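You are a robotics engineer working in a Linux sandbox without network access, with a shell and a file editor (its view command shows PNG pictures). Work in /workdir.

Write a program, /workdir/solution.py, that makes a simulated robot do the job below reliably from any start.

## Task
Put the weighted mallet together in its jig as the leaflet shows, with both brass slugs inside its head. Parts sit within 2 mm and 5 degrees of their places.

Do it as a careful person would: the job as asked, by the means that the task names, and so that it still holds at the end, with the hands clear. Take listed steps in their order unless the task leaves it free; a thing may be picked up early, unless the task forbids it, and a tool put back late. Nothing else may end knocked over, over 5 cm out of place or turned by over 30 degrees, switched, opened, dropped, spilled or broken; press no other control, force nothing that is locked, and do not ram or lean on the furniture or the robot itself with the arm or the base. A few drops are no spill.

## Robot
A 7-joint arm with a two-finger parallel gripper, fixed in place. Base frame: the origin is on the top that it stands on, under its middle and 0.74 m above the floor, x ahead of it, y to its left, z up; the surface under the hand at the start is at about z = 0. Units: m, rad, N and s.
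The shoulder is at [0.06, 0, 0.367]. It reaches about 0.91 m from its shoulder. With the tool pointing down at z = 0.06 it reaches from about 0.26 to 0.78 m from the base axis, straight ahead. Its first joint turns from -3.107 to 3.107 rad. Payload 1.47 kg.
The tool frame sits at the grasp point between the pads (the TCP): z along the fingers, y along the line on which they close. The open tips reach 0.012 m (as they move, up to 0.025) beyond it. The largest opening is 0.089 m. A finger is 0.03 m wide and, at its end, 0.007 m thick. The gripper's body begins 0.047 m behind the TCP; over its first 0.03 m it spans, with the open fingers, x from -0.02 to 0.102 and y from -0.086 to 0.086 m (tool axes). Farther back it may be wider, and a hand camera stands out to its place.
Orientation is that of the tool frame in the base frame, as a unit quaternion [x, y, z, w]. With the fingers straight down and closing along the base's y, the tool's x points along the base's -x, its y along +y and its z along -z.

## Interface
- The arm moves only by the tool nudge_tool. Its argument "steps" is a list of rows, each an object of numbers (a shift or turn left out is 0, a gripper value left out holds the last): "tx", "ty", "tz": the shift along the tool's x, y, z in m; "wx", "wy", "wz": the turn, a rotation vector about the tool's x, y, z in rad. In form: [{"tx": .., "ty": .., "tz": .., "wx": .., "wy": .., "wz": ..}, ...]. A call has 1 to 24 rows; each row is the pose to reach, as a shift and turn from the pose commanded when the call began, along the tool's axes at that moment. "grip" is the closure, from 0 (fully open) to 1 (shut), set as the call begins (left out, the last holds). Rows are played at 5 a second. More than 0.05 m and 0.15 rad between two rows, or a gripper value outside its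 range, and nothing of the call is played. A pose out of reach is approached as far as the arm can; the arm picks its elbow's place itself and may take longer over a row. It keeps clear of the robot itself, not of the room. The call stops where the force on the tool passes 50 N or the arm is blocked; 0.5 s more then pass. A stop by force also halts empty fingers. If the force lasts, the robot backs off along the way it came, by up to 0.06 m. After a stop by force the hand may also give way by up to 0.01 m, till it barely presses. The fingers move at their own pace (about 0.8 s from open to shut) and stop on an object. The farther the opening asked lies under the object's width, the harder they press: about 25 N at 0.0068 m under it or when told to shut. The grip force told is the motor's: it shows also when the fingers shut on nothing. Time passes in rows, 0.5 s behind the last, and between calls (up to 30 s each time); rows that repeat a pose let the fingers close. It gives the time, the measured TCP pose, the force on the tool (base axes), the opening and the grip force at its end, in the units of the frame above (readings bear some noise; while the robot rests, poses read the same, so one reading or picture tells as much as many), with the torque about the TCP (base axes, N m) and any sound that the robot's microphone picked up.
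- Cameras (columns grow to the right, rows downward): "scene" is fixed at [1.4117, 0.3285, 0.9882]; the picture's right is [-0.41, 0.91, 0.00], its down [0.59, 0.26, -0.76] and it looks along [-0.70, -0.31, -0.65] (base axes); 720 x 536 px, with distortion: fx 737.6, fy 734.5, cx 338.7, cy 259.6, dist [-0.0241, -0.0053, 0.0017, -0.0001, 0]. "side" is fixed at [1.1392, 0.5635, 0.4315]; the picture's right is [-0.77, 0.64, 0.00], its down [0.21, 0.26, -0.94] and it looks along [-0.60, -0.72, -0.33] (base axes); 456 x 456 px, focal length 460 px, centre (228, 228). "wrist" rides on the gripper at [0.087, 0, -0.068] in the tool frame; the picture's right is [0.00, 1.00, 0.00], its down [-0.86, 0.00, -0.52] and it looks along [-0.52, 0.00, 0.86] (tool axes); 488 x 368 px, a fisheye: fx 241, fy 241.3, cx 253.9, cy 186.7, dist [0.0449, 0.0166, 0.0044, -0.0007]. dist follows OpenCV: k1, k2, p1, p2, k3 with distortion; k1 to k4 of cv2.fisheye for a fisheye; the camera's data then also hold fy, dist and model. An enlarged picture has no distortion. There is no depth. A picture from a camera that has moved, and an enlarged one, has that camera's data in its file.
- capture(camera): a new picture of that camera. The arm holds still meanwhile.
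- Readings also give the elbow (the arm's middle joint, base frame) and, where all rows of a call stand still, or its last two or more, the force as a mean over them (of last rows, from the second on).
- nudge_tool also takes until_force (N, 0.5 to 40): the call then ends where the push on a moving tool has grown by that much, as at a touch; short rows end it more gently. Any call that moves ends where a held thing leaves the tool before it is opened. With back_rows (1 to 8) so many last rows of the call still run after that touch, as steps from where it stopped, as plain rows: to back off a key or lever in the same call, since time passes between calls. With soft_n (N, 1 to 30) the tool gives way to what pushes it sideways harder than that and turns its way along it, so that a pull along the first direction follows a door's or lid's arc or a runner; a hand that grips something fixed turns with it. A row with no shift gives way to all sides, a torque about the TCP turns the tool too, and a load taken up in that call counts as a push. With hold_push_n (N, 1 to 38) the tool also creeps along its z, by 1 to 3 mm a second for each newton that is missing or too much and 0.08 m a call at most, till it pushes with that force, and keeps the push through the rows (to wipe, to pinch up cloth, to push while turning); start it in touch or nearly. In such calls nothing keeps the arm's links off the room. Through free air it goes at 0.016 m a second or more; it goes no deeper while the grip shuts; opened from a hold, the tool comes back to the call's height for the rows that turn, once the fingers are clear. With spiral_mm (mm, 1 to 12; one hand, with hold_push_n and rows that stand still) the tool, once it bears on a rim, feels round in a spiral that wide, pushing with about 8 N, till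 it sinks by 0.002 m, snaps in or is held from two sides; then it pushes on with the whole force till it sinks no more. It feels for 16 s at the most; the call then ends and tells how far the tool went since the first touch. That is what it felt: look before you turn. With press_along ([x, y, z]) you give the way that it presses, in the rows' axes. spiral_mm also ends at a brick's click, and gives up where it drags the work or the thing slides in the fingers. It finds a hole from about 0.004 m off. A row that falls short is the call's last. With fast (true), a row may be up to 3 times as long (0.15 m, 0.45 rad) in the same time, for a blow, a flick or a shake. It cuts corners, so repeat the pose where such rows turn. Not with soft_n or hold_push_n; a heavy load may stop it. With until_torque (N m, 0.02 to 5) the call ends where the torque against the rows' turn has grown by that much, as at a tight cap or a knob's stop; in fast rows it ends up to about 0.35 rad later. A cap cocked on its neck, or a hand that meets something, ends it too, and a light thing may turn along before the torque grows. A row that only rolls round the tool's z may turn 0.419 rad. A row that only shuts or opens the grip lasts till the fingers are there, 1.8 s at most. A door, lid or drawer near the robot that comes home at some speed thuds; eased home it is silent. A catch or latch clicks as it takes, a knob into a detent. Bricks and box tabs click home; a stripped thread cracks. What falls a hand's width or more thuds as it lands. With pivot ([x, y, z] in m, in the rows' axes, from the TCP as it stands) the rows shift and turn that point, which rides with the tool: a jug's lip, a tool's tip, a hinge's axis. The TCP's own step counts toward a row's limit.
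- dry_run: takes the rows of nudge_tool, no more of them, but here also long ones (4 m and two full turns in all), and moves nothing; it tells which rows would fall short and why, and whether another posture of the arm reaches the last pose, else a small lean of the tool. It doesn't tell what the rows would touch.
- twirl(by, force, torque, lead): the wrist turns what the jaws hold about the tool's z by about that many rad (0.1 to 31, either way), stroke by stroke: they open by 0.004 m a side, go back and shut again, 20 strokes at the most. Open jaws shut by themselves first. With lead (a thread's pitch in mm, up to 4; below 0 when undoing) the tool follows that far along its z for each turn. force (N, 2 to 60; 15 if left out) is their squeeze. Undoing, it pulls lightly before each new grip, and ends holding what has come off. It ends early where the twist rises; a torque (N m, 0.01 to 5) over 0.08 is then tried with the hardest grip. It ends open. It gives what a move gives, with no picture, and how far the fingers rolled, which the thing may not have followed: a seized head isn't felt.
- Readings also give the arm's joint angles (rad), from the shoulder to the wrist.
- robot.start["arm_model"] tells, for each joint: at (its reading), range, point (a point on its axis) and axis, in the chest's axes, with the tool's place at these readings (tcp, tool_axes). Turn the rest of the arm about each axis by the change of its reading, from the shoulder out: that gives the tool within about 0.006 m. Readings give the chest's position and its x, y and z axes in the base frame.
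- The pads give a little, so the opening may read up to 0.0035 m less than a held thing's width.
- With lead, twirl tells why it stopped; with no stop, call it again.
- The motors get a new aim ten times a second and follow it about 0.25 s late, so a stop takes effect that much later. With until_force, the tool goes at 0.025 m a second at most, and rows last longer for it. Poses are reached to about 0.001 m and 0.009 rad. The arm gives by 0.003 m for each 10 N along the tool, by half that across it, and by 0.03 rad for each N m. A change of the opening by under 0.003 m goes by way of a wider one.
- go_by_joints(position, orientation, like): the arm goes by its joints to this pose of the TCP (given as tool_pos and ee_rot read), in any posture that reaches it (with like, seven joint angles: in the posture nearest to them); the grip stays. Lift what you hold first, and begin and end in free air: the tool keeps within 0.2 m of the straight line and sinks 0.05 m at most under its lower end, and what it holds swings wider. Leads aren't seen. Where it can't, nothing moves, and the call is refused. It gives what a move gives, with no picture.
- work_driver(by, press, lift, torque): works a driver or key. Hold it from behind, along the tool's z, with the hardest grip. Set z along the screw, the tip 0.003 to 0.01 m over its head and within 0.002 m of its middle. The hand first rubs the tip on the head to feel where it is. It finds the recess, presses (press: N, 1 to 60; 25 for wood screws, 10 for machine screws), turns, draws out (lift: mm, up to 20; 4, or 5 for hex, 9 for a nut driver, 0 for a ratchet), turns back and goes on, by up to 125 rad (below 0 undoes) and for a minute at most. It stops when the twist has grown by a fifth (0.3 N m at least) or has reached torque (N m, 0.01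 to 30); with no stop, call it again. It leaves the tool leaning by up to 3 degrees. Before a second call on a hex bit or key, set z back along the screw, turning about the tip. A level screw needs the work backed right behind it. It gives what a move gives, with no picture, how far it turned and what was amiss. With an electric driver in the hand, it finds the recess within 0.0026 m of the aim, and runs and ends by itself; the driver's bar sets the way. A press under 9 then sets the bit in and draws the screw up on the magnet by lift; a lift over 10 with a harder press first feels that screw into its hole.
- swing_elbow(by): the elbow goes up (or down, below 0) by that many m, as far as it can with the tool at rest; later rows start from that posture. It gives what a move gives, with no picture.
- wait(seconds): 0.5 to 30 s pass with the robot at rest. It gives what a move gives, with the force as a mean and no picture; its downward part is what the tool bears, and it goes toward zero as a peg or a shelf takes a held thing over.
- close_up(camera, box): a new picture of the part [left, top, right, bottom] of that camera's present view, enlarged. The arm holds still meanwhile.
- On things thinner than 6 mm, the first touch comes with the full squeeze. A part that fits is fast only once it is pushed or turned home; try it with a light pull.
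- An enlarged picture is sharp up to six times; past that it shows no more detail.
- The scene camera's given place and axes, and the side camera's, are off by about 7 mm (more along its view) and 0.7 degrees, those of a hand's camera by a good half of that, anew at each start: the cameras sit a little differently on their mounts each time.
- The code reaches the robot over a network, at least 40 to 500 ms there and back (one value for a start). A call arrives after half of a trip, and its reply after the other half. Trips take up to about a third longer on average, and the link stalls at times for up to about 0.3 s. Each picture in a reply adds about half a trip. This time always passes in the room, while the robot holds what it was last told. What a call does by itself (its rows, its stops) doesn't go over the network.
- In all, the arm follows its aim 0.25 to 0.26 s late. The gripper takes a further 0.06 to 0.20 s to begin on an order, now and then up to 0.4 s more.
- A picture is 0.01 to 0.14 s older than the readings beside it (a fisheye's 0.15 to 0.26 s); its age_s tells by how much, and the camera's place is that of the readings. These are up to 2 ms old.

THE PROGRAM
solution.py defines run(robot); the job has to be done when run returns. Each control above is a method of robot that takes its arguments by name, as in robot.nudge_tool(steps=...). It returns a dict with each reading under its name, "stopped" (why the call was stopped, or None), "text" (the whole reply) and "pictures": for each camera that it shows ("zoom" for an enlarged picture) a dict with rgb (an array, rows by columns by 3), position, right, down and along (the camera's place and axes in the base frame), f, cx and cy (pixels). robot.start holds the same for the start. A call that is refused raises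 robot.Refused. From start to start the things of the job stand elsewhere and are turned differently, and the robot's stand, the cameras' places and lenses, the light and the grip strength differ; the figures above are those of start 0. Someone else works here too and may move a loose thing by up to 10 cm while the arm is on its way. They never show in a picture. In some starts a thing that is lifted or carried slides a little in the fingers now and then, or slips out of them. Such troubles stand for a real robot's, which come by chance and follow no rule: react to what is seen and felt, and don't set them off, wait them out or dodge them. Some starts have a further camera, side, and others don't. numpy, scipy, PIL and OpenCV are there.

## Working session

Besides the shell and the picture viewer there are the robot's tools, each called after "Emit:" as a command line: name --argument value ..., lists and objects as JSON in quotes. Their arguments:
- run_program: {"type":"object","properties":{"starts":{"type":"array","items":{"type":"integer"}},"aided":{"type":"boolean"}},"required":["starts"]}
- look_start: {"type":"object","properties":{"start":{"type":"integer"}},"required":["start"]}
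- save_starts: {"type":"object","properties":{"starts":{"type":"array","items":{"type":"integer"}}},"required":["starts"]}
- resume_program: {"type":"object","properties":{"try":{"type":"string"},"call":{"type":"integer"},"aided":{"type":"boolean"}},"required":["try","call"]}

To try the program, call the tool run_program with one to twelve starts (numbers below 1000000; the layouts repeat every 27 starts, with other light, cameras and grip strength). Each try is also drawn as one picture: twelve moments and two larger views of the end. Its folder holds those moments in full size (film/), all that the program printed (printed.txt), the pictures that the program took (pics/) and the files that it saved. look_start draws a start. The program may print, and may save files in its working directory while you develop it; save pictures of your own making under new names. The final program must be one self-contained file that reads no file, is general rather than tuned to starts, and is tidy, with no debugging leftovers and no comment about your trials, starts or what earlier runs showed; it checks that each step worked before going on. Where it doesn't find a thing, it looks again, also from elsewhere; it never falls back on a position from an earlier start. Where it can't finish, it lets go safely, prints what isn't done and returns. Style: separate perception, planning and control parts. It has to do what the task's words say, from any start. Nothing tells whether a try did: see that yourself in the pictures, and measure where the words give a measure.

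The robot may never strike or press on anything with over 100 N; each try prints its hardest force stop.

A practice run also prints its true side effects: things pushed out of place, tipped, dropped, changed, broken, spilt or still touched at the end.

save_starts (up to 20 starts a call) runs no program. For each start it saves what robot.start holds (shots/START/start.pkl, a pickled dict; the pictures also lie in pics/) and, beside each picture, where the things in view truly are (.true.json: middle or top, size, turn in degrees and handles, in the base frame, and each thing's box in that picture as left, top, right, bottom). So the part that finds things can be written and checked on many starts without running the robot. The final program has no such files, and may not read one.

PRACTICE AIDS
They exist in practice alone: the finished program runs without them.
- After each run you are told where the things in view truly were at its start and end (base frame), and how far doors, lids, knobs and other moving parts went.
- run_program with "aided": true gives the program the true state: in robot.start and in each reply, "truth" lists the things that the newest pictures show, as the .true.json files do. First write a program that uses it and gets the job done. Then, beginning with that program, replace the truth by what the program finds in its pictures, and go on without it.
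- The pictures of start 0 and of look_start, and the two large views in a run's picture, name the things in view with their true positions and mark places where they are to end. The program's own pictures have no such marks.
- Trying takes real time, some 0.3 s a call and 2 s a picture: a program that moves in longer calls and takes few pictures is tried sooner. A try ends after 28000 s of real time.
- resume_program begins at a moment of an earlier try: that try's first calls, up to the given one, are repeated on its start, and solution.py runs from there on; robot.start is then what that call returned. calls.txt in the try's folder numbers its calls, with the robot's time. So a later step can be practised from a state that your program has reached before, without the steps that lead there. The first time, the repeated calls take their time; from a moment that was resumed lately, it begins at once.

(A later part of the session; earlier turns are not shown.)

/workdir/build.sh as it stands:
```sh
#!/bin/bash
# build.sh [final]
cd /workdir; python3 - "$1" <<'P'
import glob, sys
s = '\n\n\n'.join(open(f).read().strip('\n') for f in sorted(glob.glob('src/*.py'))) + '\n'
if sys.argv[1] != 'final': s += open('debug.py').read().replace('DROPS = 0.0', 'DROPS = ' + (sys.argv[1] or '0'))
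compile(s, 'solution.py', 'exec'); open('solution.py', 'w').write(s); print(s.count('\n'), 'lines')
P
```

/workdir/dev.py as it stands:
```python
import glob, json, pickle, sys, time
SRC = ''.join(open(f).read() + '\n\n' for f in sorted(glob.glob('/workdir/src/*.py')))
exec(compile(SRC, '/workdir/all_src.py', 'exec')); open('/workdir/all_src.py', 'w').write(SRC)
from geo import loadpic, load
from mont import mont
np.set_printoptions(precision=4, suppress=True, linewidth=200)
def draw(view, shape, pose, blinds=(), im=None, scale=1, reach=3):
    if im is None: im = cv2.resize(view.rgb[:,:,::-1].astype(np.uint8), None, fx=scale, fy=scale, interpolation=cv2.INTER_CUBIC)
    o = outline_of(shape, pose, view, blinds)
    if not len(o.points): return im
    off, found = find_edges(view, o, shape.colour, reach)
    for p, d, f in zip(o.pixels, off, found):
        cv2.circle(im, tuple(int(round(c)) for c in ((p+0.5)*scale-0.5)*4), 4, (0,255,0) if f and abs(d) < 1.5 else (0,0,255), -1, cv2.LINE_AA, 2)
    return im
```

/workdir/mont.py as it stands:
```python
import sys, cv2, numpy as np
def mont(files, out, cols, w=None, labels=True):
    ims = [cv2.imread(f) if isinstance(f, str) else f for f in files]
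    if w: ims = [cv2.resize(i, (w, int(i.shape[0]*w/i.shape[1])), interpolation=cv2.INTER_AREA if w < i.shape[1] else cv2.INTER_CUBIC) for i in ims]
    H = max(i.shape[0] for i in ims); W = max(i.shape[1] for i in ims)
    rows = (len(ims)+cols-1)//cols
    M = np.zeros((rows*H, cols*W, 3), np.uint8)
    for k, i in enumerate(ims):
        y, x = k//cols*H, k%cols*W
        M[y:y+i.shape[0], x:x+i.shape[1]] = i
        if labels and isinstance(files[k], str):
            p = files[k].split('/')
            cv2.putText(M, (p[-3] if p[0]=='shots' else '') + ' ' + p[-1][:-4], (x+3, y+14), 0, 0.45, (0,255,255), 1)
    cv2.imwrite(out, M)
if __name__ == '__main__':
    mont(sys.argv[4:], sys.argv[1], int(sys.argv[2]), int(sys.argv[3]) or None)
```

```bash
cd /workdir
cat src/f_kinematics.py src/g_planning.py
```

```text
# =============================================================================
# Planning: the arm's kinematics and the room that it needs
# =============================================================================

TOOL_DOWN = np.diag([-1.0, 1.0, -1.0])
JOINT_WEIGHTS = np.array([0.6, 0.6, 0.4, 0.4, 0.2, 0.2, 0.1])      # about how far a radian moves the hand
JOINT_MARGIN = 0.2
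CRUISE_MARGIN = 0.011


class Kinematics:
    """Works on many postures at once: joints are arrays of n by 7, poses of n by 4 by 4."""

    def __init__(self, start):
        model, chest = start['arm_model'], np.array(start['chest position'])
        self.known = np.array(model['at'])
        self.low, self.high = np.array(model['range']).T
        self.points, self.axes = np.array(model['point']) + chest, unit(model['axis'])
        self.skews = np.array([np.cross(np.eye(3), axis) for axis in self.axes])
        self.tool = pose_of(model['tcp'] + chest, Rotation.from_matrix(np.transpose(model['tool_axes'])).as_matrix())

    def forward(self, joints):
        """The tool's poses, and a point on each joint's axis with that axis."""
        change = np.atleast_2d(joints) - self.known
        count = len(change)
        rotation, shift = np.tile(np.eye(3), (count, 1, 1)), np.zeros((count, 3))
        points, axes = np.empty((2, count, 7, 3))
        sines, versines = np.sin(change)[..., None, None], 1 - np.cos(change)[..., None, None]
        for k, skew in enumerate(self.skews):
            points[:, k], axes[:, k] = rotation @ self.points[k] + shift, rotation @ self.axes[k]
            rotation = rotation @ (np.eye(3) + sines[:, k] * skew + versines[:, k] * (skew @ skew))
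            shift = points[:, k] - rotation @ self.points[k]
        tools = np.tile(np.eye(4), (count, 1, 1))
        tools[:, :3, :3], tools[:, :3, 3] = rotation @ self.tool[:3, :3], rotation @ self.tool[:3, 3] + shift
        return tools, points, axes

    def _jacobians(self, joints):
        tools, points, axes = self.forward(joints)
        return tools, np.concatenate([np.cross(axes, tools[:, None, :3, 3] - points), 0.3 * axes], 2).swapaxes(1, 2)

    def solve(self, goals, seeds, rounds=14, wrap=False):
        """Postures near the seeds for these poses of the tool, and which of them get there."""
        joints = np.array(seeds, float)
        for _ in range(rounds):
            tools, jacobians = self._jacobians(joints)
            left = goals[..., :3, :3] @ tools[:, :3, :3].swapaxes(1, 2)
            axis = (left - left.swapaxes(1, 2))[:, [2, 0, 1], [1, 2, 0]] / 2
            angle = np.arctan2(np.linalg.norm(axis, axis=1), (np.trace(left, axis1=1, axis2=2) - 1) / 2)
            error = np.c_[goals[..., :3, 3] - tools[:, :3, 3], 0.3 * unit(axis) * angle[:, None]]
            damped = jacobians @ jacobians.swapaxes(1, 2) + 2e-4 * np.eye(6)
            step = (jacobians.swapaxes(1, 2) @ np.linalg.solve(damped, error[..., None]))[..., 0]
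            joints += step * np.minimum(1, 0.5 / (np.abs(step).max(1, keepdims=True) + 1e-9))
            if wrap:
                joints[:, 6] = (joints[:, 6] + np.pi) % (2 * np.pi) - np.pi
            joints = np.clip(joints, self.low + JOINT_MARGIN, self.high - JOINT_MARGIN)
        return joints, np.linalg.norm(error, axis=1) < 0.0007

    def postures(self, goals):
        """Postures with the elbow up for each pose of the tool: the pose's number and the joints."""
        variants = np.array([(0, 0), (0.4, 0), (-0.4, 0), (0.9, -0.7), (-0.9, 0.7), (0, 1.6), (0, -1.6)])
        numbers = np.repeat(np.arange(len(goals)), 2 * len(variants))
        swivel, forearm = np.tile(variants, (2 * len(goals), 1)).T
        wrist = goals[numbers, :3, 3] - 0.247 * goals[numbers, :3, 2] - SHOULDER
        far = np.clip((np.hypot(wrist[:, 0], wrist[:, 1]) - 0.3) / 0.4, 0, 1)
        seeds = np.column_stack([np.arctan2(wrist[:, 1], wrist[:, 0]) - 0.7 * swivel, 1.2 * far - 0.2, swivel,
                                 2.6 - 1.7 * far, forearm, np.full(len(far), 0.9), np.zeros(len(far))])
        across = self.forward(seeds)[0][:, :3, :2].swapaxes(1, 2) @ goals[numbers, :3, :1]
        roll = np.arctan2(across[:, 1, 0], across[:, 0, 0])
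        other_end = np.tile(np.repeat([False, True], len(variants)), len(goals))
        seeds[:, 6] = np.where(other_end, -2.5 * np.sign(roll), roll)
        useful = ~other_end | (np.abs(roll) > 2)
        joints, reached = self.solve(goals[numbers[useful]], seeds[useful], rounds=24)
        return numbers[useful][reached], joints[reached]

    def strain(self, joints):
        """How awkward the postures are: near a joint's limit, near a dead point, twisted or bent back."""
        spare = np.minimum(joints - self.low, self.high - joints)
        weakest = np.linalg.svd(self._jacobians(joints)[1], compute_uv=False)[:, -1]
        return (3 * np.maximum(0.45 - spare, 0).sum(1) + 15 * np.maximum(0.09 - weakest, 0)
                + 0.15 * np.abs(joints[:, [2, 4]]).sum(1) + 1.0 * (joints[:, 5] < 0))

    def link_balls(self, joints):
        """The tool's poses, and the centres and radii of balls that cover the arm."""
        tools, points, axes = self.forward(joints)
        shoulder, upper, elbow, wrist, flange = (points[:, k] for k in (1, 2, 3, 5, 6))
        knee, knuckle = wrist - 0.22 * axes[:, 4], flange - 0.097 * axes[:, 6]
        balls = [(shoulder + 0.7 * (upper - shoulder), 0.075), (upper, 0.08), (elbow, 0.085),
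                 ((elbow + knee) / 2, 0.07), (knee, 0.06), (wrist + 0.67 * (knee - wrist), 0.06),
                 (wrist + 0.33 * (knee - wrist), 0.07), (wrist, 0.075), (knuckle, 0.06),
                 ((knuckle + flange) / 2, 0.055), (flange, 0.05)]
        return tools, np.stack([centre for centre, _ in balls], 1), np.array([radius for _, radius in balls])


def finger_balls(opening):
    """Rows of (x, y, z, radius) in the tool's frame that cover the fingers."""
    half, tip, share = opening / 2, tip_reach(opening), opening / FULL_OPENING
    knuckle = np.array([0, 0.047 + 0.025 * share, -0.045 - 0.022 * share])
    root = np.array([0, half + 0.008, tip - 0.045])
    finger = balls_of(
        (grid(np.linspace(-0.0115, 0.0115, 5), [half + 0.0035], tip - np.linspace(0.0035, 0.0335, 4)), 0.0035),
        (grid((-PAD_HALF_WIDTH, PAD_HALF_WIDTH), (half, half + PAD_THICKNESS), [tip]), 0),
        (grid([0], [half + 0.007], tip - np.array([0.016, 0.026, 0.036])), 0.0075),
        (np.linspace(root, knuckle, 4), 0.014))
    return np.vstack([finger, finger * (1, -1, 1, 1)])


def balls_of(*groups):
    return np.vstack([np.c_[centres, np.full(len(centres), radius)] for centres, radius in groups])


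BODY_BALLS = balls_of(
    (grid([0], (-0.035, -0.012, 0.012, 0.035), [-0.067]), 0.024), (grid([0], (-0.045, 0.045), [-0.08]), 0.023),
    (grid([0], (-0.016, 0.016), (-0.1, -0.135)), 0.042), (grid([-0.04], [0], (-0.095, -0.118)), 0.025),
    ([(0.086, 0, -0.07)], 0.027), ([(0.07, 0, -0.095), (0.05, 0, -0.117)], 0.017))


def hand_balls(opening):
    return np.vstack([finger_balls(opening), BODY_BALLS])


def part_balls(shape, pose):
    """Rows of (x, y, z, radius) that fill a part at this pose."""
    groups = []
    for box in shape.boxes_at(pose):
        half = box.half + box.rounding
        radius = half.min()
        steps = [np.linspace(radius - h, h - radius, min(int(np.ceil(h / radius)), 6)) for h in half]
        groups.append((moved(box.pose, grid(*steps)), radius))
    return balls_of(*groups)


class Room:
    """Boxes that the robot has to keep clear of."""

    def __init__(self, boxes, cruise_level=0.0):
        self.boxes, self.cruise_floor = boxes, cruise_level - CRUISE_MARGIN
        self.bounds = np.array([(box.corners().min(0) - 0.02, box.corners().max(0) + 0.02) for box in boxes])

    @staticmethod
    def of(world, but=()):
        return Room([box.grown(0.002) for box in STAND] + [box.grown(0.001) for box in world.fixtures()]
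                    + [box.grown(world.backdrop_doubt) for box in world.backdrop()]
                    + [box.widened(min(thing.doubt, 0.004)) for thing in world.things(but) for box in thing.boxes()],
                    world.cruise_level)

    def clearance(self, centres, radii, floor=0.0):
        """For each of n sets of m balls: how far, up to 0.02 m, it is from all boxes and from the floor."""
        room = np.minimum(centres[..., 2] - floor - radii, 0.02)
        radii = np.broadcast_to(radii, room.shape)
        lows, highs = (centres - radii[..., None]).min(0), (centres + radii[..., None]).max(0)
        near = np.all((lows < self.bounds[:, 1:]) & (highs > self.bounds[:, :1]), axis=2)
        for k in np.flatnonzero(near.any(1)):
            some = near[k]
            room[:, some] = np.minimum(room[:, some], self.boxes[k].distance(centres[:, some]) - radii[:, some])
        return room.min(1)

    def for_hand(self, tools, balls, floor=0.0):
        centres = balls[:, :3] @ tools[:, :3, :3].swapaxes(1, 2) + tools[:, None, :3, 3]
        return self.clearance(centres, balls[:, 3], floor)

    def for_arm(self, kinematics, joints):
        return self.clearance(*kinematics.link_balls(joints)[1:], floor=0.005) - 0.003

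    def for_cruise(self, kinematics, joints, balls):
        tools, centres, radii = kinematics.link_balls(joints)
        return np.minimum(self.for_hand(tools, balls, self.cruise_floor),
                          self.clearance(centres, radii, 0.015)) - CRUISE_MARGIN
# =============================================================================
# Planning: holds, ways in and out, routes and places to look from
# =============================================================================

GRASP_PLAY, TIGHT_PLAY, RELEASE_PLAY = 0.007, 0.003, 0.004
GRIP_STATIONS = {CHEEK: (0, 0.018, -0.018, 0.035, -0.035), CORE: (0, 0.008, -0.008), DOWEL: (0, 0.016, -0.016),
                 SLUG: (0, 0.006, -0.006, 0.01, -0.01, 0.014, -0.014), HANDLE: (0, -0.01, 0.015, 0.03)}
POST_STATIONS = (0, 0.006, -0.006, 0.012, -0.012)
PAD_POINTS = grid(np.linspace(-PAD_HALF_WIDTH, PAD_HALF_WIDTH, 15), [0], np.linspace(-PAD_LENGTH, 0, 19))
SELF_MARGIN = 0.011     # the robot does not go nearer to its own stand than about this


@dataclass(eq=False)
class Hold:
    pose: np.ndarray        # of the tool, in the part's frame
    width: float
    play: float             # between each finger and the part, when they are open
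    cost: float = 0.0
    is_square: bool = True  # the pads lie flat on the part

    @property
    def opening(self):
        return self.width + 2 * self.play


@dataclass(eq=False)
class Access:
    """A way for the hand to come to a part at its berth, or to bring it there."""
    hold: Hold
    part: np.ndarray        # the part's pose, in the one of its like turns that the hold refers to
    path: np.ndarray        # the tool's poses: hovering, at the entry, at the berth
    joints: np.ndarray      # when hovering
    cost: float

    def path_to(self, tool):
        """The path as it is for a tool that ends at this pose."""
        return np.array([shifted(tool, pose[:3, 3] - self.path[2, :3, 3]) for pose in self.path])


@dataclass
class Lookout:
    pose: np.ndarray
    joints: np.ndarray
    cost: float


def holds_of(shape, pose, awkward=False):
    """Holds for a part that rests in this pose, the best first.

    awkward adds those for a tight spot: with little play, leaning sideways, or by a rod's two ends.
    """
    up = upmost_axis(pose)
    is_post = shape.is_round and up[2] != 0
    axes = [Y] if is_post else [axis for axis in np.eye(3) if not axis @ up and shape.extent(axis) < 0.07
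                                and (awkward or not (shape.is_round and axis[2]))]
    sides = (1,) if sum(up @ same[:3, :3] @ up > 0.99 for same in shape.turns) > 1 else (1, -1)
    deepest = shape.extent(up) - (0.0013 if shape.is_round else 0.0025)
    depths = {min(depth, deepest) for depth in ((0.0105, 0.021, 0.032) if is_post else (0.0105, 0.0215))}
    stances = [(tilt * DEG, 0) for tilt in range(-70, 71, 10)]
    if awkward and not shape.is_round:
        stances += itertools.product((0, -20 * DEG, 20 * DEG), np.array([15, -15, 22, -22]) * DEG)
    holds = [_hold(shape, up, axis * side, *stance, depth, station)
             for axis, side, stance, depth, station in itertools.product(
                 axes, sides, stances, depths, POST_STATIONS if is_post else GRIP_STATIONS[shape])]
    holds = list(filter(None, holds))
    if awkward:
        holds += [replace(hold, play=TIGHT_PLAY, cost=hold.cost + 1) for hold in holds if hold.is_square]
    return sorted(holds, key=lambda hold: hold.cost)


def _hold(shape, up, across, tilt, roll, depth, station):
    """The hold with the fingers closing along across, and their lowest corner so deep under the part's top."""
    along = np.abs(np.cross(across, up))
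    width, height, length = (shape.extent(axis) for axis in (across, up, along))
    rotation = np.column_stack([np.cross(across, -up), across, -up]) @ turn(Y * tilt) @ turn(X * roll)
    width = width * np.cos(roll) + 0.4 * height * abs(np.sin(roll))
    tip = tip_reach(width)
    pad = (PAD_POINTS + Z * tip) @ rotation.T
    level = height / 2 - depth - (pad @ up).min() + (width / 2 + GRASP_PLAY + 0.004) * abs(np.sin(roll))
    beside = pad[pad @ up + level < height / 2]
    if not len(beside):
        return None
    middle = beside.mean(0)
    pose = pose_of(up * level + along * (station - middle @ along) - across * (middle @ across), rotation)
    steps = np.linspace(-0.5, 0.5, 57)
    face = (np.outer(steps * shape.size[2], Z) if shape.is_round and not across[2] else
            grid(steps[::4] * min(length, 0.14), steps[::4] * height) @ np.array([along, up]))
    x, _, z = moved(inverse(pose), face).T
    border = 0.001 if shape.is_round and not up[2] else 0.0025
    contact = face[(np.abs(x) < PAD_HALF_WIDTH - border) & (z < tip - border) & (z > tip - PAD_LENGTH)]
    extent = np.sqrt(12 * contact.var(0).sum()) if len(contact) > 2 else 0
    body = min(np.min(box.distance(moved(pose, BODY_BALLS[:, :3])) - BODY_BALLS[:, 3]) for box in shape.boxes)
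    if extent < 0.0045 or body < 0:
        return None
    cost = (0.6 * (tilt / (30 * DEG)) ** 2 + 0.008 / extent + 30 * abs(station) + 12 * abs(roll)
            + 1.0 * (depth < 0.011 and not shape.is_round) + 0.5 * (depth < 0.03 and shape is DOWEL))
    return Hold(pose, width, GRASP_PLAY, cost, not roll)


def between(poses, step=0.012):
    """Poses in small steps along straight lines through these, which are all turned alike."""
    return np.array([shifted(a, (b[:3, 3] - a[:3, 3]) * share) for a, b in zip(poses, poses[1:])
                     for share in np.linspace(0, 1, int(gap(a, b)[0] / step) + 2)])


class Planner:
    def __init__(self, kinematics, world):
        self.kinematics, self.world = kinematics, world
        self.stand = Room(STAND)
        self.barred = []        # poses of the tool at which something has failed
        self.random = np.random.default_rng(0)

    # ---- taking a part and putting it down

    def access(self, shape, berth, hold, room, near):
        """The best way for the hand to be at the berth with this hold, coming from the posture near; or None."""
        parts = berth.pose @ np.array(shape.turns)
        tools = parts @ hold.pose
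        wrists = tools[:, :3, 3] - 0.247 * tools[:, :3, 2]
        possible = (tools[:, 2, 2] < -0.3) & (np.linalg.norm(wrists - SHOULDER, axis=1) < 0.73)
        possible[possible] = [not self._is_barred(tool) for tool in tools[possible]]
        hand = np.vstack([finger_balls(hold.width), hand_balls(hold.opening)])
        if possible.any():
            possible[possible] = room.for_hand(tools[possible], hand, 0.001) > 0
        if not possible.any():
            return None
        parts, tools = parts[possible], tools[possible]
        numbers, joints = self.kinematics.postures(tools)
        costs = (self.kinematics.strain(joints) + 0.5 * distance_of(near, joints)
                 + self._tightness(tools, hand, room)[numbers])
        loaded = np.vstack([hand_balls(hold.opening), part_balls(shape, inverse(hold.pose))])
        paths, best = {}, None
        for k in np.argsort(costs):
            number = numbers[k]
            if best and costs[k] > best.cost - 0.2:
                break
            if number not in paths:
                paths[number] = self._way_out(tools[number], berth.rise, hand, loaded, room)
            hover = None if paths[number] is None else self._follow(paths[number], joints[k], loaded, room)
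            if hover is not None:
                cost = (costs[k] + max(np.diff(self.kinematics.strain(np.array([joints[k], hover])))[0], 0)
                        + self._tightness(between(paths[number]), hand, room).max()
                        - self._tightness(tools[[number]], hand, room)[0])
                if not best or cost < best.cost:
                    best = Access(hold, parts[number], paths[number], hover, cost)
        return best

    def _is_barred(self, tool):
        return any(is_near(tool, pose, 0.006, 8 * DEG) for pose in self.barred)

    def _tightness(self, tools, hand, room):
        """A cost for coming near to things, and a higher one for coming near to the robot's stand."""
        return (150 * np.maximum(0.004 - room.for_hand(tools, hand, -1), 0)
                + 800 * np.maximum(SELF_MARGIN - self.stand.for_hand(tools, hand, -1), 0))

    def _way_out(self, tool, rise, hand, loaded, room):
        """Hovering pose, entry and berth for the tool; from the entry it goes up or back along the fingers."""
        entry = shifted(tool, Z * rise)
        if room.for_hand(between([tool, entry], 0.005), hand).min() < 0:
            return None
        options = []
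        for way in (Z, unit(Z - tool[:3, 2]), -tool[:3, 2]):
            line = np.tile(entry, (22, 1, 1))
            line[:, :3, 3] += np.outer(np.arange(22) * 0.008, way)
            is_open = np.cumprod(room.for_hand(line, loaded) > 0).astype(bool)
            is_free = room.for_hand(line, loaded, room.cruise_floor) > CRUISE_MARGIN + 0.003
            if np.any(is_open & is_free):
                end = np.argmax(is_open & is_free)
                options.append((self._tightness(line[:end + 1], hand, room).max() + 0.02 * end, line[end]))
            if tool[2, 2] < -0.999:
                break
        return np.array([min(options, key=lambda option: option[0])[1], entry, tool]) if options else None

    def _follow(self, path, joints, loaded, room):
        """The posture at the hovering end of a path, given the one at its berth; None if the arm can't follow."""
        postures, reached = self.kinematics.solve(path, np.tile(joints, (len(path), 1)), rounds=9)
        works = (reached.all() and np.abs(postures - joints).max() < 0.9
                 and room.for_arm(self.kinematics, postures).min() > 0
                 and room.for_cruise(self.kinematics, postures[:1], loaded)[0] > 0)
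        return postures[0] if works else None

    def berth_of(self, thing):
        """The berth of a loose thing: it has to rise till it is free of what it lies on or in."""
        rises = np.arange(0.008, 0.06, 0.002)
        room = Room.of(self.world, but=[thing]).for_hand(np.array([shifted(thing.pose, Z * rise) for rise in rises]),
                                                         part_balls(thing.shape, np.eye(4)))
        return Berth(thing.pose, rises[np.argmax(room > 0.002)])

    def move(self, thing, berth, holds=None, but=()):
        """The best pair of accesses for taking a thing and putting it down at the berth, or None."""
        room, source = Room.of(self.world, but=[thing, *but]), self.berth_of(thing)
        best, lowest = None, np.inf
        for hold in holds or holds_of(thing.shape, thing.pose):
            if hold.cost > lowest - 1.5:
                break
            place = self.access(thing.shape, berth, replace(hold, play=RELEASE_PLAY), room, facing(berth.pose))
            if place and hold.cost + place.cost < lowest:
                pick = self.access(thing.shape, source, hold, room, place.joints)
                if pick and hold.cost + pick.cost + place.cost < lowest:
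                    best, lowest = (pick, place), hold.cost + pick.cost + place.cost
        return best

    def detour(self, thing, berth, is_bench):
        """For a part that can't go straight to the berth: a move to a free spot, and the spot.

        If possible it is laid so that it can go on from there. Else it is only got out of its corner,
        and if it lies on its side it is tipped so far that it will topple flat.
        """
        shape, room, source = thing.shape, Room.of(self.world, but=[thing]), self.berth_of(thing)
        holds = holds_of(shape, thing.pose, awkward=True)
        can_take = functools.cache(lambda hold: self.access(shape, source, hold, room, facing(thing.pose)))
        if not any(map(can_take, holds)):
            return None, None
        present = shape.rest_of(thing.pose)
        legs = [(True, shape.rests[shape is DOWEL]), (False, present)]
        if present[2, 2] < 0.5 and not shape.is_round:
            legs.insert(1, (False, turn(turn_of(present) / 2)))
        for is_last_leg, rest in legs:
            for spot in itertools.islice(self.free_spots(thing, rest, is_bench), 0, 60, 3):
                is_help = is_last_leg or gap(spot.pose, thing.pose)[0] > 0.07
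                plan = is_help and self.move(thing, spot, filter(can_take, holds))
                if plan and (not is_last_leg or self.move(Thing(shape, spot.pose), berth, but=[thing])):
                    return plan, spot
        return None, None

    def free_spots(self, thing, rest, is_bench):
        """Berths on the bench for a part that rests so: in easy reach and away from all else, the nearest first."""
        room = Room.of(self.world, but=[thing])
        steps = np.arange(-0.6, 0.61, 0.04)
        places = grid(steps, steps) + SHOULDER[:2]
        places = places[np.abs(np.linalg.norm(places - SHOULDER[:2], axis=1) - 0.49) < 0.15]
        places = places[np.argsort(np.linalg.norm(places - thing.position[:2], axis=1))]
        lying = pose_of(rotation=rest)
        balls = part_balls(thing.shape, lying) + (0, 0, 0, 0.025 + 0.015 * thing.shape.is_round)
        yaws = [0] if thing.shape.is_round and rest[2, 2] > 0.7 else np.array([0, 40, -40, 90, -90]) * DEG
        for (x, y), yaw in itertools.product(places, yaws):
            frame = flat_pose(x, y, -thing.shape.lowest(lying), yaw_of(thing.pose) + yaw)
            ground = moved(frame, balls[:, :3])[:, None] * (1, 1, 0) + circle(balls[0, 3] + 0.01, 0, 6)
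            if room.for_hand(frame[None], balls, -1)[0] > 0 and is_bench(ground.reshape(-1, 3)).all():
                yield Berth(frame @ lying)

    # ---- getting about

    def route(self, start, goal, balls, but=()):
        """Postures from start to goal between which the joints can move evenly, or None."""
        room = Room.of(self.world, but)
        ends = np.array([start, goal])
        leeway = np.minimum(room.for_cruise(self.kinematics, ends, balls), 0) - 0.002

        def is_clear(a, b):
            line = np.linspace(nodes[a], nodes[b], int(distance_of(nodes[a], nodes[b]) / 0.015) + 3)
            allowed = min([0] + [leeway[k] for k in (a, b) if k < 2])
            return room.for_cruise(self.kinematics, line, balls).min() >= allowed

        nodes = ends
        for scatter in (0, 0.15, 0.4, 0.8):
            extra = self._waypoints(start, goal, scatter)
            nodes = np.vstack([nodes, extra[room.for_cruise(self.kinematics, extra, balls) > 0.004]])
            lengths = distance_of(nodes[:, None], nodes) + 0.05
            checked = set()
            for _ in range(150):
                earlier = dijkstra(lengths, indices=0, return_predecessors=True)[1]
                if earlier[1] < 0:
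                    break
                chain = [1]
                while chain[0]:
                    chain.insert(0, earlier[chain[0]])
                for edge in zip(chain, chain[1:]):
                    if edge not in checked and not is_clear(*edge):
                        lengths[edge] = lengths[edge[::-1]] = 0
                        break
                    checked.add(edge)
                else:
                    return nodes[chain[1:]]
        return None

    def stages(self, start, route):
        """The route cut into stages on each of which the tool keeps near a straight line."""
        def cut(a, b):
            places = self.kinematics.forward(np.linspace(a, b, 9))[0][:, :3, 3]
            if np.abs(places - np.linspace(places[0], places[-1], 9)).max() < 0.04 and np.abs(b - a).max() < 2.5:
                return [b]
            return cut(a, (a + b) / 2) + cut((a + b) / 2, b)

        return np.array([stage for a, b in zip([start, *route], route) for stage in cut(a, b)])

    def _waypoints(self, start, goal, scatter):
        """Postures about the direct way, with the hand raised and drawn towards a middle reach."""
        shares, lifts, pulls = grid(np.linspace(0, 1, 5), (0.04, 0.1, 0.2, 0.32), (0, 0.5, 1)).T
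        seeds = start + shares[:, None] * (goal - start) + scatter * self.random.normal(size=(len(shares), 7))
        tools = self.kinematics.forward(seeds)[0]
        outward = tools[:, :2, 3] - SHOULDER[:2]
        tools[:, :2, 3] += pulls[:, None] * (0.42 * unit(outward) - outward)
        tools[:, 2, 3] = np.maximum(tools[:, 2, 3], self.world.cruise_level + 0.01) + lifts
        return self.kinematics.solve(tools, seeds, rounds=8)[0]

    def lookouts(self, point, heights):
        """Poses of the empty hand and postures from which its camera sees the point, unhindered."""
        tools, balls = [], np.vstack([finger_balls(0), hand_balls(FULL_OPENING)])
        for height, yaw, tilt in itertools.product(heights, np.arange(0, 360, 20) * DEG, (0, -20 * DEG, 20 * DEG)):
            camera = pose_of(rotation=turn(Z * yaw) @ TOOL_DOWN @ turn(Y * tilt)) @ CAMERA_MOUNT
            sight = camera[:3, :3] @ (0, 0.15, 1)
            camera[:3, 3] = point + sight * height / sight[2]
            if not hidden(camera[:3, 3], point[None], STAND + self.world.backdrop())[0]:
                tools.append(camera @ inverse(CAMERA_MOUNT))
        if not tools:
            return []
        tools = np.array(tools)
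        numbers, joints = self.kinematics.postures(tools)
        if not len(numbers):
            return []
        costs = self.kinematics.strain(joints) + 4 * (1 + tools[numbers, 2, 2])
        is_free = Room.of(self.world).for_cruise(self.kinematics, joints, balls) > 0.005
        return [Lookout(tools[numbers[k]], joints[k], costs[k]) for k in np.flatnonzero(is_free)]


def distance_of(a, b):
    """About how far the hand travels between two postures."""
    return np.linalg.norm((a - b) * JOINT_WEIGHTS, axis=-1)


def facing(pose):
    """A plain posture that is turned towards a place."""
    x, y, _ = pose[:3, 3] - SHOULDER
    return np.array([np.arctan2(y, x), 0.3, 0, 2.2, 0, 0.9, 0])
```

```bash
cd /workdir && cat t_far.py; echo ------; cat t_plan.py | head -60; echo -----; ls shots | tr '\n' ' '
```

```text
from t_plan import *
st = load(8); K = Kinematics(st)
if 'info' in sys.argv:
    print('range', np.c_[K.low, K.high].round(2).tolist())
    for q3 in (K.low[3], K.low[3] + .1, K.low[3] + .2, 0.3, .5, .7):
        t, p, a = K.forward(np.array([0, 1, 0, q3, 0, 0, 0.])); print(round(q3, 2), np.linalg.norm(p[0, 5] - p[0, 1]).round(4), np.linalg.norm(t[0, :3, 3] - p[0, 1]).round(4), np.linalg.norm(t[0, :3, 3] - p[0, 5]).round(4))
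    far = sorted([(round(float(np.linalg.norm(np.array(c[:2]) - SHOULDER[:2])), 3), s, n) for s in range(20) for (n, c), t in truth(s).items() if n in SH])[::-1]; print(far[:14])
for shape in (CORE, CHEEK, HANDLE, SLUG):
    if shape.name not in sys.argv: continue
    for r in (0.78, 0.82, 0.85, 0.88, 0.90, 0.92):
        line = f'{shape.name} {r}:'
        for yaw in (0, 10, 20, 30, 45, 60, 75, 90) if shape is not SLUG else (0,):
            W = World(); W.cruise_level = 0.072; W.jig = flat_pose(0.3, -0.4, 0, 0); th = Thing(shape, flat_pose(0.06 + r, 0, shape.size[2] / 2, yaw * DEG), 0.001); W.loose = [th]
            P = Planner(K, W); room = Room.of(W, but=[th]); src = P.berth_of(th); res = '-'
            for h in holds_of(shape, th.pose, awkward=True):
                a = P.access(shape, src, h, room, facing(th.pose))
                if a: res = f'{tilt(a):.0f}' + 'r' * (not h.is_square); break
            line += f' {res:>4}'
        print(line)
------
from dev import *
fix = pickle.load(open('v/fix.pkl','rb'))
def truth(s):
    T = {}
    for f in glob.glob(f'shots/{s}/pics/*.true.json'):
        for t in json.load(open(f))['things']: T[(t['name'].split()[-1], tuple(t['centre']))] = t
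    return T
SH = {s.name: s for s in PART_COUNTS}
def world_of(s):
    T = truth(s); W = World(); jig = fix[s][0]; W.jig = flat_pose(*jig[:2,3], 0, round(yaw_of(jig)/DEG/45)*45*DEG); W.backdrop_doubt = 0.008; W.cruise_level = 0.072
    W.wall = W.jig @ flat_pose(0, 0.45, 0, 0); W.leaflet = fix[s][1] if s != 19 and s != 5 else W.jig @ flat_pose(.1, .3, 0, 0)
    for (n, c), t in T.items():
        if n == 'leaflet': W.leaflet = flat_pose(c[0], c[1], 0, t['yaw']*DEG)
        if n in SH: W.loose.append(Thing(SH[n], flat_pose(*c, t['yaw']*DEG), 0.001))
    d = np.array([t.position for t in W.loose if t.shape is DOWEL]); w = np.linalg.svd(d-d.mean(0))[2][0]
    W.rack = Thing(RACK, flat_pose(*d.mean(0)[:2], 0.011, np.arctan2(w[1], w[0])), 0.001)
    return W
def tilt(a): return np.arccos(min(-a.path[2][2,2],1))/DEG
LIE = 'lie' in sys.argv
if __name__ == '__main__':
  for s in [int(a) for a in sys.argv[1:] if a.isdigit()] or range(20):
    st = load(s); W = world_of(s); P = Planner(Kinematics(st), W); q = np.array(st['joint angles']); line = f'{s}:'; t0 = time.time(); rng = np.random.default_rng(s)
    for step in STEPS:
        shape = step.shape; c = W.loose_of(shape)
        if not c: line += ' none'; continue
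        th = c[0]; goal = W.jig @ pose_of(step.place); berth = step.berth(goal)
        if LIE and shape.is_round:
            th.pose = W.jig @ flat_pose(rng.uniform(.07, .2), rng.uniform(-.07, .07), JIG_TOP + shape.size[0]/2, rng.uniform(0, 6.3)) @ pose_of(rotation=shape.rests[1])
        if LIE and not shape.is_round: W.loose.remove(th); th.pose = goal; W.built.append(th); continue
        plan = P.move(th, berth); tag = ''
        if plan is None:
            first, spot = P.detour(th, berth, lambda p: np.ones(len(p), bool))
            if first:
                tag = f'[via t{tilt(first[0]):.0f} sq{first[0].hold.is_square:d}]'; th.pose = spot.pose; plan = P.move(th, berth)
        if plan is None: line += f' {shape.name[:2]}:FAIL{tag}{th.position[:2].round(2)}'
        else:
            a, b = plan
            r1 = P.route(q, a.joints, hand_balls(a.hold.opening)); r2 = P.route(a.joints, b.joints, np.vstack([hand_balls(a.hold.width), part_balls(shape, inverse(a.hold.pose))]), [th]); q = b.joints
            line += f' {shape.name[:2]}{tag}:{tilt(a):.0f}>{tilt(b):.0f}/{a.hold.cost+a.cost+b.cost:.0f}' + ''.join('X' if r is None else '' for r in (r1, r2))
        W.loose.remove(th); th.pose = goal; W.built.append(th)
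    print(line, 't %.0f' % (time.time()-t0), flush=True)
-----
0 1 10 11 12 13 14 15 16 17 18 19 2 3 4 5 6 7 8 9 
```

```bash
cd /workdir && cat dev.py | head -30; time python3 t_far.py info cheek core handle slug
```

```text
import glob, json, pickle, sys, time
SRC = ''.join(open(f).read() + '\n\n' for f in sorted(glob.glob('/workdir/src/*.py')))
exec(compile(SRC, '/workdir/all_src.py', 'exec')); open('/workdir/all_src.py', 'w').write(SRC)
from geo import loadpic, load
from mont import mont
np.set_printoptions(precision=4, suppress=True, linewidth=200)
def draw(view, shape, pose, blinds=(), im=None, scale=1, reach=3):
    if im is None: im = cv2.resize(view.rgb[:,:,::-1].astype(np.uint8), None, fx=scale, fy=scale, interpolation=cv2.INTER_CUBIC)
    o = outline_of(shape, pose, view, blinds)
    if not len(o.points): return im
    off, found = find_edges(view, o, shape.colour, reach)
    for p, d, f in zip(o.pixels, off, found):
        cv2.circle(im, tuple(int(round(c)) for c in ((p+0.5)*scale-0.5)*4), 4, (0,255,0) if f and abs(d) < 1.5 else (0,0,255), -1, cv2.LINE_AA, 2)
    return im
range [[-3.05, 3.05], [-2.02, 2.06], [-3.05, 3.05], [-0.05, 3.16], [-3.05, 3.05], [-1.66, 3.11], [-3.05, 3.05]]
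-0.05 0.6323 0.8832 0.2582
0.05 0.6388 0.8918 0.2582
0.15 0.6436 0.8985 0.2582
0.3 0.6479 0.9048 0.2582
0.5 0.6479 0.9061 0.2582
0.7 0.6415 0.8994 0.2582
[(0.82, 17, 'core'), (0.819, 10, 'core'), (0.819, 9, 'core'), (0.818, 11, 'dowel'), (0.816, 2, 'core'), (0.814, 4, 'core'), (0.808, 0, 'handle'), (0.807, 8, 'core'), (0.805, 18, 'core'), (0.801, 2, 'cheek'), (0.794, 18, 'cheek'), (0.792, 19, 'core'), (0.791, 16, 'core'), (0.791, 3, 'handle')]
core 0.78:   20   20   20   20   30   20   20   20
core 0.82:   30   30   30   40   60   40   30   30
core 0.85:   50   50   50   60    -   60   50   50
core 0.88:    -    -    -    -    -    -    -    -
core 0.9:    -    -    -    -    -    -    -    -
core 0.92:    -    -    -    -    -    -    -    -
cheek 0.78:  15r  15r  15r   40   30   20   20   20
cheek 0.82:    -    -    -    -   40   40   40   30
cheek 0.85:    -    -    -    -    -   40   40   40
cheek 0.88:    -    -    -    -    -    -   50   50
cheek 0.9:    -    -    -    -    -    -    -    -
cheek 0.92:    -    -    -    -    -    -    -    -
handle 0.78:   20   20   20   20   30  25r  25r  15r
handle 0.82:   30   30   30   40   50  29r    -    -
handle 0.85:   40   40   50   60    -    -    -    -
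handle 0.88:    -    -    -    -    -    -    -    -
handle 0.9:    -    -    -    -    -    -    -    -
handle 0.92:    -    -    -    -    -    -    -    -
slug 0.78:   20
slug 0.82:   30
slug 0.85:   50
slug 0.88:    -
slug 0.9:    -
slug 0.92:    -
real	1m38.069s
user	1m37.594s
sys	0m0.253s
```

View /workdir/runs/052_start21/film.png

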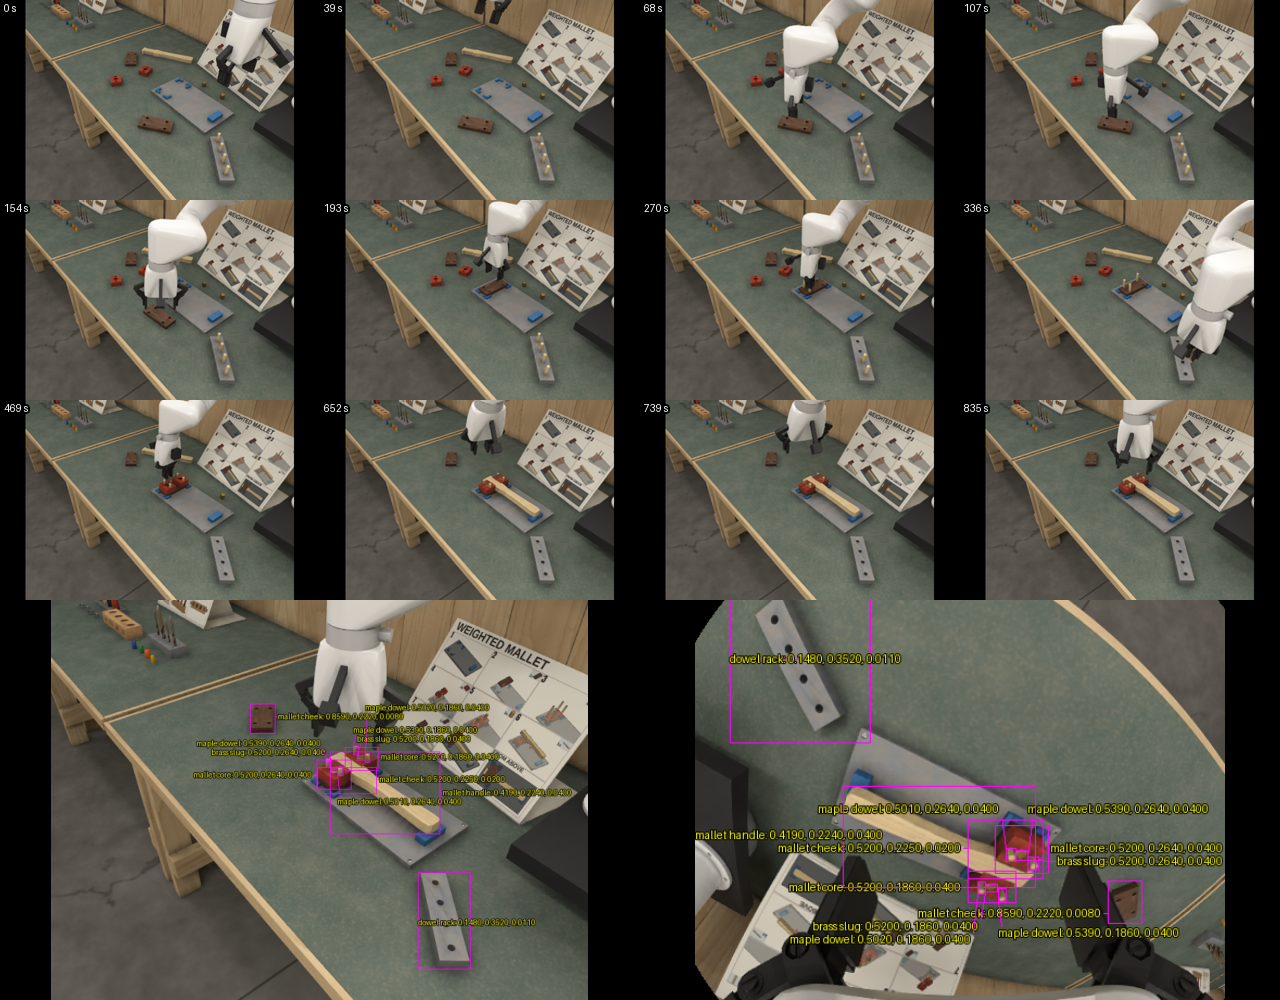

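```bash
cd /workdir && cat mkexp.sh mkresume.py debug.py; cat exp_head.py | head -30; grep -n "" runs/052_start21/calls.txt | sed -n '405,470p' | awk '{printf "%s %s %s | ", $1, $2, $4}'
```

```text
./build.sh final >/dev/null; sed -i '/^def run(robot):/,$d' solution.py; cat $1 >> solution.py; cat >> solution.py
"""mkresume.py run n body.py: solution.py = library + state of that run at logged call n + body"""
import sys, glob, pickle, base64, numpy as np
run, n, body = sys.argv[1], int(sys.argv[2]), sys.argv[3]
log = pickle.load(open(f'runs/{run}/log.pkl', 'rb'))
e = max((e for e in log if e['n'] <= n), key=lambda e: e['n'])
seated = [x for x in log if x['tag'] == 'seated' and x['n'] <= n]
st = pickle.load(open(sorted(glob.glob('shots/*/start.pkl'))[0], 'rb'))
L = lambda a: np.asarray(a).tolist()
data = dict(model=st['arm_model'], tint=L(e['tint']), given=L(e['views'][0][0]), taken=L(e['views'][0][1]), tool=L(e['tool']), pose=L(e['pose']), shape=e['shape'],
            seat=L(seated[0]['guess']), seated=[(x['shape'], L(x['guess']), L(x['pose'])) for x in seated])
lib = '\n\n\n'.join(open(f).read().strip('\n') for f in sorted(glob.glob('src/*.py'))) + '\n'
open('solution.py', 'w').write(lib + f'\nD = {data!r}\n' + '''
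np.set_printoptions(precision=1, suppress=True, linewidth=200)
def resumed(robot):
    robot.start['arm_model'] = D['model']
    job = Job(robot); w, eyes = job.world, job.eyes; A = np.array
    eyes.mount, eyes.mount_doubt = inverse(A(D['given'])) @ A(D['taken']), 0.001
    eyes.tints['wrist'] = [A(D['tint'])] * 5
    w.jig, w.cruise_level = shifted(A(D['seat']), -Z * 0.02), 0.072
    for step in STEPS:
        seen = [A(p) for s, g, p in D['seated'] if s == step.shape.name and gap(A(g), job.seat_of(step))[0] < 0.002]
        if seen or step.shape is SLUG: job.enter(step, Thing(step.shape, seen[-1] if seen else job.seat_of(step)))
    shape = next(s.shape for s in STEPS if s.shape.name == D['shape'])
    job.hand.load = Load(shape, inverse(A(D['tool'])) @ A(D['pose']), job.hand.arm.opening)
    return job
''' + open(body).read())


# ---- development only
import time as _time, pickle as _pickle, traceback as _tb
np.set_printoptions(precision=1, suppress=True, linewidth=200)
_S = dict(t=0.0, truth=[], n=0, log=[], pics=0)


class _Spy:
    def __init__(self, robot):
        self._r = robot; self.start = robot.start; self.Refused = robot.Refused; self._see(robot.start)
    def _see(self, r):
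        _S['t'] = r.get('time', _S['t']); _S['truth'] = r.get('truth') or _S['truth']
    def __getattr__(self, name):
        def call(**kw):
            _S['n'] += 1
            try: r = getattr(self._r, name)(**kw)
            except self.Refused as e:
                P('REFUSED', name, e, [np.round(v, 3).tolist() for v in kw.values()] if name == 'go_by_joints' else '', 'from', _S['job'].hand.arm.pose[:3,3].round(3).tolist(), _S['job'].hand.arm.joints.round(3).tolist()); raise
            self._see(r); _S['text'] = r.get('text', ''); _S['kw'] = kw
            if r.get('stopped'): P('   stop', name, r['stopped'], 'F', r.get('ft_force'))
            if 'would fall short' in r: P('   dry', r['would fall short'][:150])
            for k in r:
                if 'sound' in k or 'hear' in k or 'microphone' in k: P('   SOUND', k, r[k])
            return r
        return call


def P(*a):
    with open('dbg.txt', 'a') as f: _print(f"[{_S['n']} {_S['t']:.0f}s]", *a, file=f)


_print = print
def print(*a):
    P('!!', *a); _print(*a)
    if 'fell short' in a[0]: P('TEXT', _S['text'].replace('\n', ' | '), {k: v if k != 'steps' else (len(v), {n: round(x, 4) for n, x in v[-1].items()}) for k, v in _S['kw'].items()})


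def _err(shape, pose):
    c = [np.array(t['centre']) for t in _S['truth'] if t['name'].split()[-1] == shape.name]
    return min(((pose[:3, 3] - p) * 1e3 for p in c), key=np.linalg.norm) if c else None


def _wrap(owner, name, after):
    old = owner[name] if isinstance(owner, dict) else getattr(owner, name)
    def new(*a, **k):
        t = _time.process_time(); r = old(*a, **k); _S['cpu'] = _time.process_time() - t
        after(r, *a, **k); return r
    if isinstance(owner, dict): owner[name] = new
    else: setattr(owner, name, new)


def _lastfit(r, shape, guess, views, *a, **k):
    _S['fit', shape.name] = _S['last'] = (r, guess, views)
def _fs(shape=None):
    f = _S.get(('fit', shape.name) if shape else 'last', (Fit(None),))[0]; return 'sup %.2f n %d' % (f.support, f.count)
def _keep(tag, shape):
    if ('fit', shape.name) not in _S: return
    fit, guess, views = _S['fit', shape.name]
    _S['log'].append(dict(tag=tag, n=_S['n'], shape=shape.name, guess=guess, pose=fit.pose, views=[(v.given_pose, v.pose, [(b.pose, b.half, b.rounding) for b in v.blinds], v.focal) for v in views],
                          tint=np.median(_S['job'].eyes.tints['wrist'], 0), tool=_S['job'].hand.arm.pose, truth=_S['truth'],
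                          world=[(b.pose, b.half, b.rounding) for b in _S['job'].world.blinds()]))
def _scan(r, eyes, view):
    now = {id(t): t for t in eyes.world.things() if t not in eyes.world.built}; old = _S.get('known', {})
    new = [f'+{t.shape.name}{t.position[:2].round(3).tolist()}{"" if abs(t.pose[2,2])>.9 else "LYING"} e{_err(t.shape, t.pose)}' for k, t in now.items() if k not in old]
    new += [f'-{t.shape.name}' for k, t in old.items() if k not in now and k != _S.get('taken')]
    _S['known'] = now
    if new: P('scan', view.camera, 'cpu %.1f' % _S['cpu'], ' '.join(new))
def _take(r, hand, thing, pick):
    if r: _S['taken'] = id(thing)
    P('take', thing.shape.name, r, 'tilt %.0f' % (np.arccos(min(-pick.path[2][2, 2], 1)) / DEG), 'w %.1f' % (hand.arm.opening * 1e3), 'cost %.1f' % pick.cost, 'at', pick.hold.pose[:3, 3] * 1e3, 'tight' * (pick.hold.play < 0.005))
def _held(r, eyes, shape, in_hand):
    _keep('held', shape); P('  held', _fs(shape), None if r is None else (twist_to(in_hand, r)[[0, 1, 2, 4]] * 1e3, 'e', _err(shape, eyes.arm.pose @ r)))
def _seated(r, eyes, shape, pose):
    if shape is not SLUG: _keep('seated', shape)
    P('  seated', shape.name, r is not None, *(() if shape is SLUG else (_fs(shape), twist_to(pose, _S['fit', shape.name][0].pose) * 1e3)))
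def _measure(r, eyes, thing, wide):
    _keep('measure', thing.shape); P('  measure', r, _fs(thing.shape), 'e', _err(thing.shape, thing.pose))
def _fallen(r, eyes, shape, place, views):
    w = eyes.world
    if ('fit', shape.name) in _S:
        _S['fit', shape.name] = (_S['ff'], pose_of(place), views); _keep('fallen', shape)
        _S['log'][-1]['things'] = [(t.shape.name, t.pose, t.doubt, t in w.built) for t in w.things()]; _S['log'][-1]['fix'] = (w.jig, w.leaflet, w.wall)
    f = _S['ff']; t = [t for t in _S['truth'] if t['name'].endswith(shape.name)]
    t = min(t, key=lambda t: np.linalg.norm(t['centre'] - place)) if t else {}
    P('  fallen', shape.name, r is not None, 'sup %.2f n %d' % (f.support, f.count), 'jig', (inverse(w.jig) @ f.pose)[:3, 3] * 1e3, 'tilt %.0f' % (np.arccos(abs(f.pose[2, 2])) / DEG), 'e', _err(shape, f.pose), 'true tilt', t.get('tilt'), 'cpu %.1f' % _S['cpu'])
def _backdrop(r, eyes, views):
    w = eyes.world; l = inverse(w.jig) @ w.leaflet; a = inverse(w.jig) @ w.wall if w.wall is not None else np.eye(4)
    P('backdrop', r, _fs(), 'leaflet', (l[:2, 3] * 1e3), round(yaw_of(l) / DEG), 'e', _err(LEAFLET, w.leaflet @ pose_of((0, 0, .133))), 'wall', round(np.linalg.norm(a[:2, 3]), 3), round(yaw_of(a) / DEG), 'cpu %.1f' % _S['cpu'])
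_wrap(globals(), 'fit_outline', _lastfit)
_wrap(globals(), 'fit_held', lambda r, shape, guess, tool, views, w: _lastfit(r, shape, guess, views))
_wrap(Eyes, 'scan', _scan); _wrap(Hand, 'take', _take); _wrap(Eyes, 'held', _held); _wrap(Eyes, 'seated', _seated); _wrap(Eyes, 'measure', _measure); _wrap(Eyes, 'spot_backdrop', _backdrop)
_wrap(Eyes, 'sight_jig', lambda r, e, v: P('sight', r, _fs(), twist_to(np.eye(4), e.mount) * 1e3, 'jig', e.world.jig[:2, 3] * 1e3, '%.2f' % (yaw_of(e.world.jig) / DEG), 'doubt %.1f' % (e.mount_doubt * 1e3)))
_wrap(Job, '__init__', lambda r, job, robot: _S.update(job=job))
_wrap(globals(), 'fit_fallen', lambda r, *a: _S.update(ff=r)); _wrap(Eyes, 'fallen', _fallen)
_wrap(Eyes, 'suspects', lambda r, e, shape, v: P('  suspects', v.camera, shape.name, [p[:2].round(3).tolist() for p in r[:4]]))
_wrap(Planner, 'detour', lambda r, p, thing, *a: P('  detour', thing.shape.name, r[0] is not None, 'cpu %.0f' % _S['cpu']))
_old_open = Arm.set_opening
def _open(arm, opening):
    job = _S['job']
    if job.hand.load and opening > 0:
        P('  release at', (inverse(job.world.jig) @ arm.pose @ job.hand.load.pose)[:3, 3] * 1e3, 'F', arm.force)
    _old_open(arm, opening)
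Arm.set_opening = _open
DROPS = 0.0
_rng = None
_old_bring = Hand.bring
def _bring(hand, berth):
    """test only: lose the part somewhere on its way"""
    global _rng
    _rng = _rng or np.random.default_rng(int(abs(hand.world.jig[0, 3]) * 1e7) % 100000)
    key = ('dropped', len(_S['job'].done))
    if key not in _S and _rng.random() < DROPS:
        _S[key] = True
        place = hand.access_to(berth)
        if place:
            share = min(_rng.uniform(0, 1.25), 1)
            route = hand.planner.route(hand.arm.joints, place.joints, hand.balls())
            if route is not None:
                nodes = np.vstack([hand.arm.joints, route]); d = np.r_[0, np.cumsum(distance_of(nodes[1:], nodes[:-1]))]
                q = np.array([np.interp(share * d[-1], d, nodes[:, k]) for k in range(7)])
                hand.travel(hand.planner.kinematics.forward(q)[0][0], q)
                P('DROP', hand.load.shape.name, 'share %.2f' % share, (inverse(hand.world.jig) @ hand.arm.pose @ hand.load.pose)[:3, 3] * 1e3)
                _old_open(hand.arm, hand.load.width + 0.012); _old_open(hand.arm, 0); hand.check_load()
    return _old_bring(hand, berth)
Hand.bring = _bring
_run = run
def run(robot):
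    t = _time.time()
    try: _run(_Spy(robot))
    except Exception: P('CRASH', _tb.format_exc()[-1500:])
    _pickle.dump(_S['log'], open('log.pkl', 'wb'))
    P('end real %.0f cpu %.0f' % (_time.time() - t, _time.process_time()))
"""Puts the weighted mallet together in its jig, in the order of the leaflet:
lower cheek, four dowels, two cores, two brass slugs, handle, upper cheek.

The file has five parts: geometry and the models of the things, perception,
planning, control, and the job that joins them. Poses are 4 x 4 matrices in the
base frame; units are m, rad and N.
"""
import copy
import itertools
from dataclasses import dataclass, field

import cv2
import numpy as np
from scipy import ndimage
from scipy.optimize import least_squares
from scipy.sparse.csgraph import dijkstra
from scipy.spatial.transform import Rotation

# =============================================================================
# Geometry
# =============================================================================

X, Y, Z = np.eye(3)
DEG = np.pi / 180


class Trouble(Exception):
    """A step did not work out."""


405:405 593.0 go_by_joints | 406:406 594.2 wait | 407:407 594.4 capture | 408:408 594.9 close_up | 409:409 595.4 dry_run | 410:410 596.5 nudge_tool | 411:411 600.3 nudge_tool | 412:412 601.6 nudge_tool | 413:413 602.9 nudge_tool | 414:414 605.4 nudge_tool | 415:415 607.4 go_by_joints | 416:416 609.2 go_by_joints | 417:417 610.4 wait | 418:418 610.5 close_up | 419:419 610.8 capture | 420:420 611.3 dry_run | 421:421 612.6 nudge_tool | 422:422 612.8 close_up | 423:423 613.0 capture | 424:424 614.4 nudge_tool | 425:425 618.5 nudge_tool | 426:426 618.7 close_up | 427:427 619.0 capture | 428:428 620.3 nudge_tool | 429:429 621.4 nudge_tool | 430:430 623.0 nudge_tool | 431:431 624.9 nudge_tool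 | 432:432 625.1 close_up | 433:433 625.3 capture | 434:434 627.6 nudge_tool | 435:435 629.7 nudge_tool | 436:436 631.0 nudge_tool | 437:437 632.1 nudge_tool | 438:438 633.4 nudge_tool | 439:439 635.2 nudge_tool | 440:440 635.5 close_up | 441:441 635.8 capture | 442:442 636.3 close_up | 443:443 636.6 capture | 444:444 652.4 go_by_joints | 445:445 653.6 wait | 446:446 655.0 nudge_tool | 447:447 655.2 capture | 448:448 655.8 close_up | 449:449 668.6 go_by_joints | 450:450 669.9 wait | 451:451 670.0 capture | 452:452 670.6 close_up | 453:453 683.0 go_by_joints | 454:454 684.2 wait | 455:455 684.4 capture | 456:456 684.9 close_up | 457:457 696.4 go_by_joints | 458:458 697.6 wait | 459:459 697.8 capture | 460:460 698.4 close_up | 461:461 711.1 go_by_joints | 462:462 712.3 wait | 463:463 712.5 capture | 464:464 713.1 close_up | 465:465 724.8 go_by_joints | 466:466 726.0 wait | 467:467 726.2 capture | 468:468 726.7 close_up | 469:469 738.4 go_by_joints | 470:470 739.6 wait | 
```

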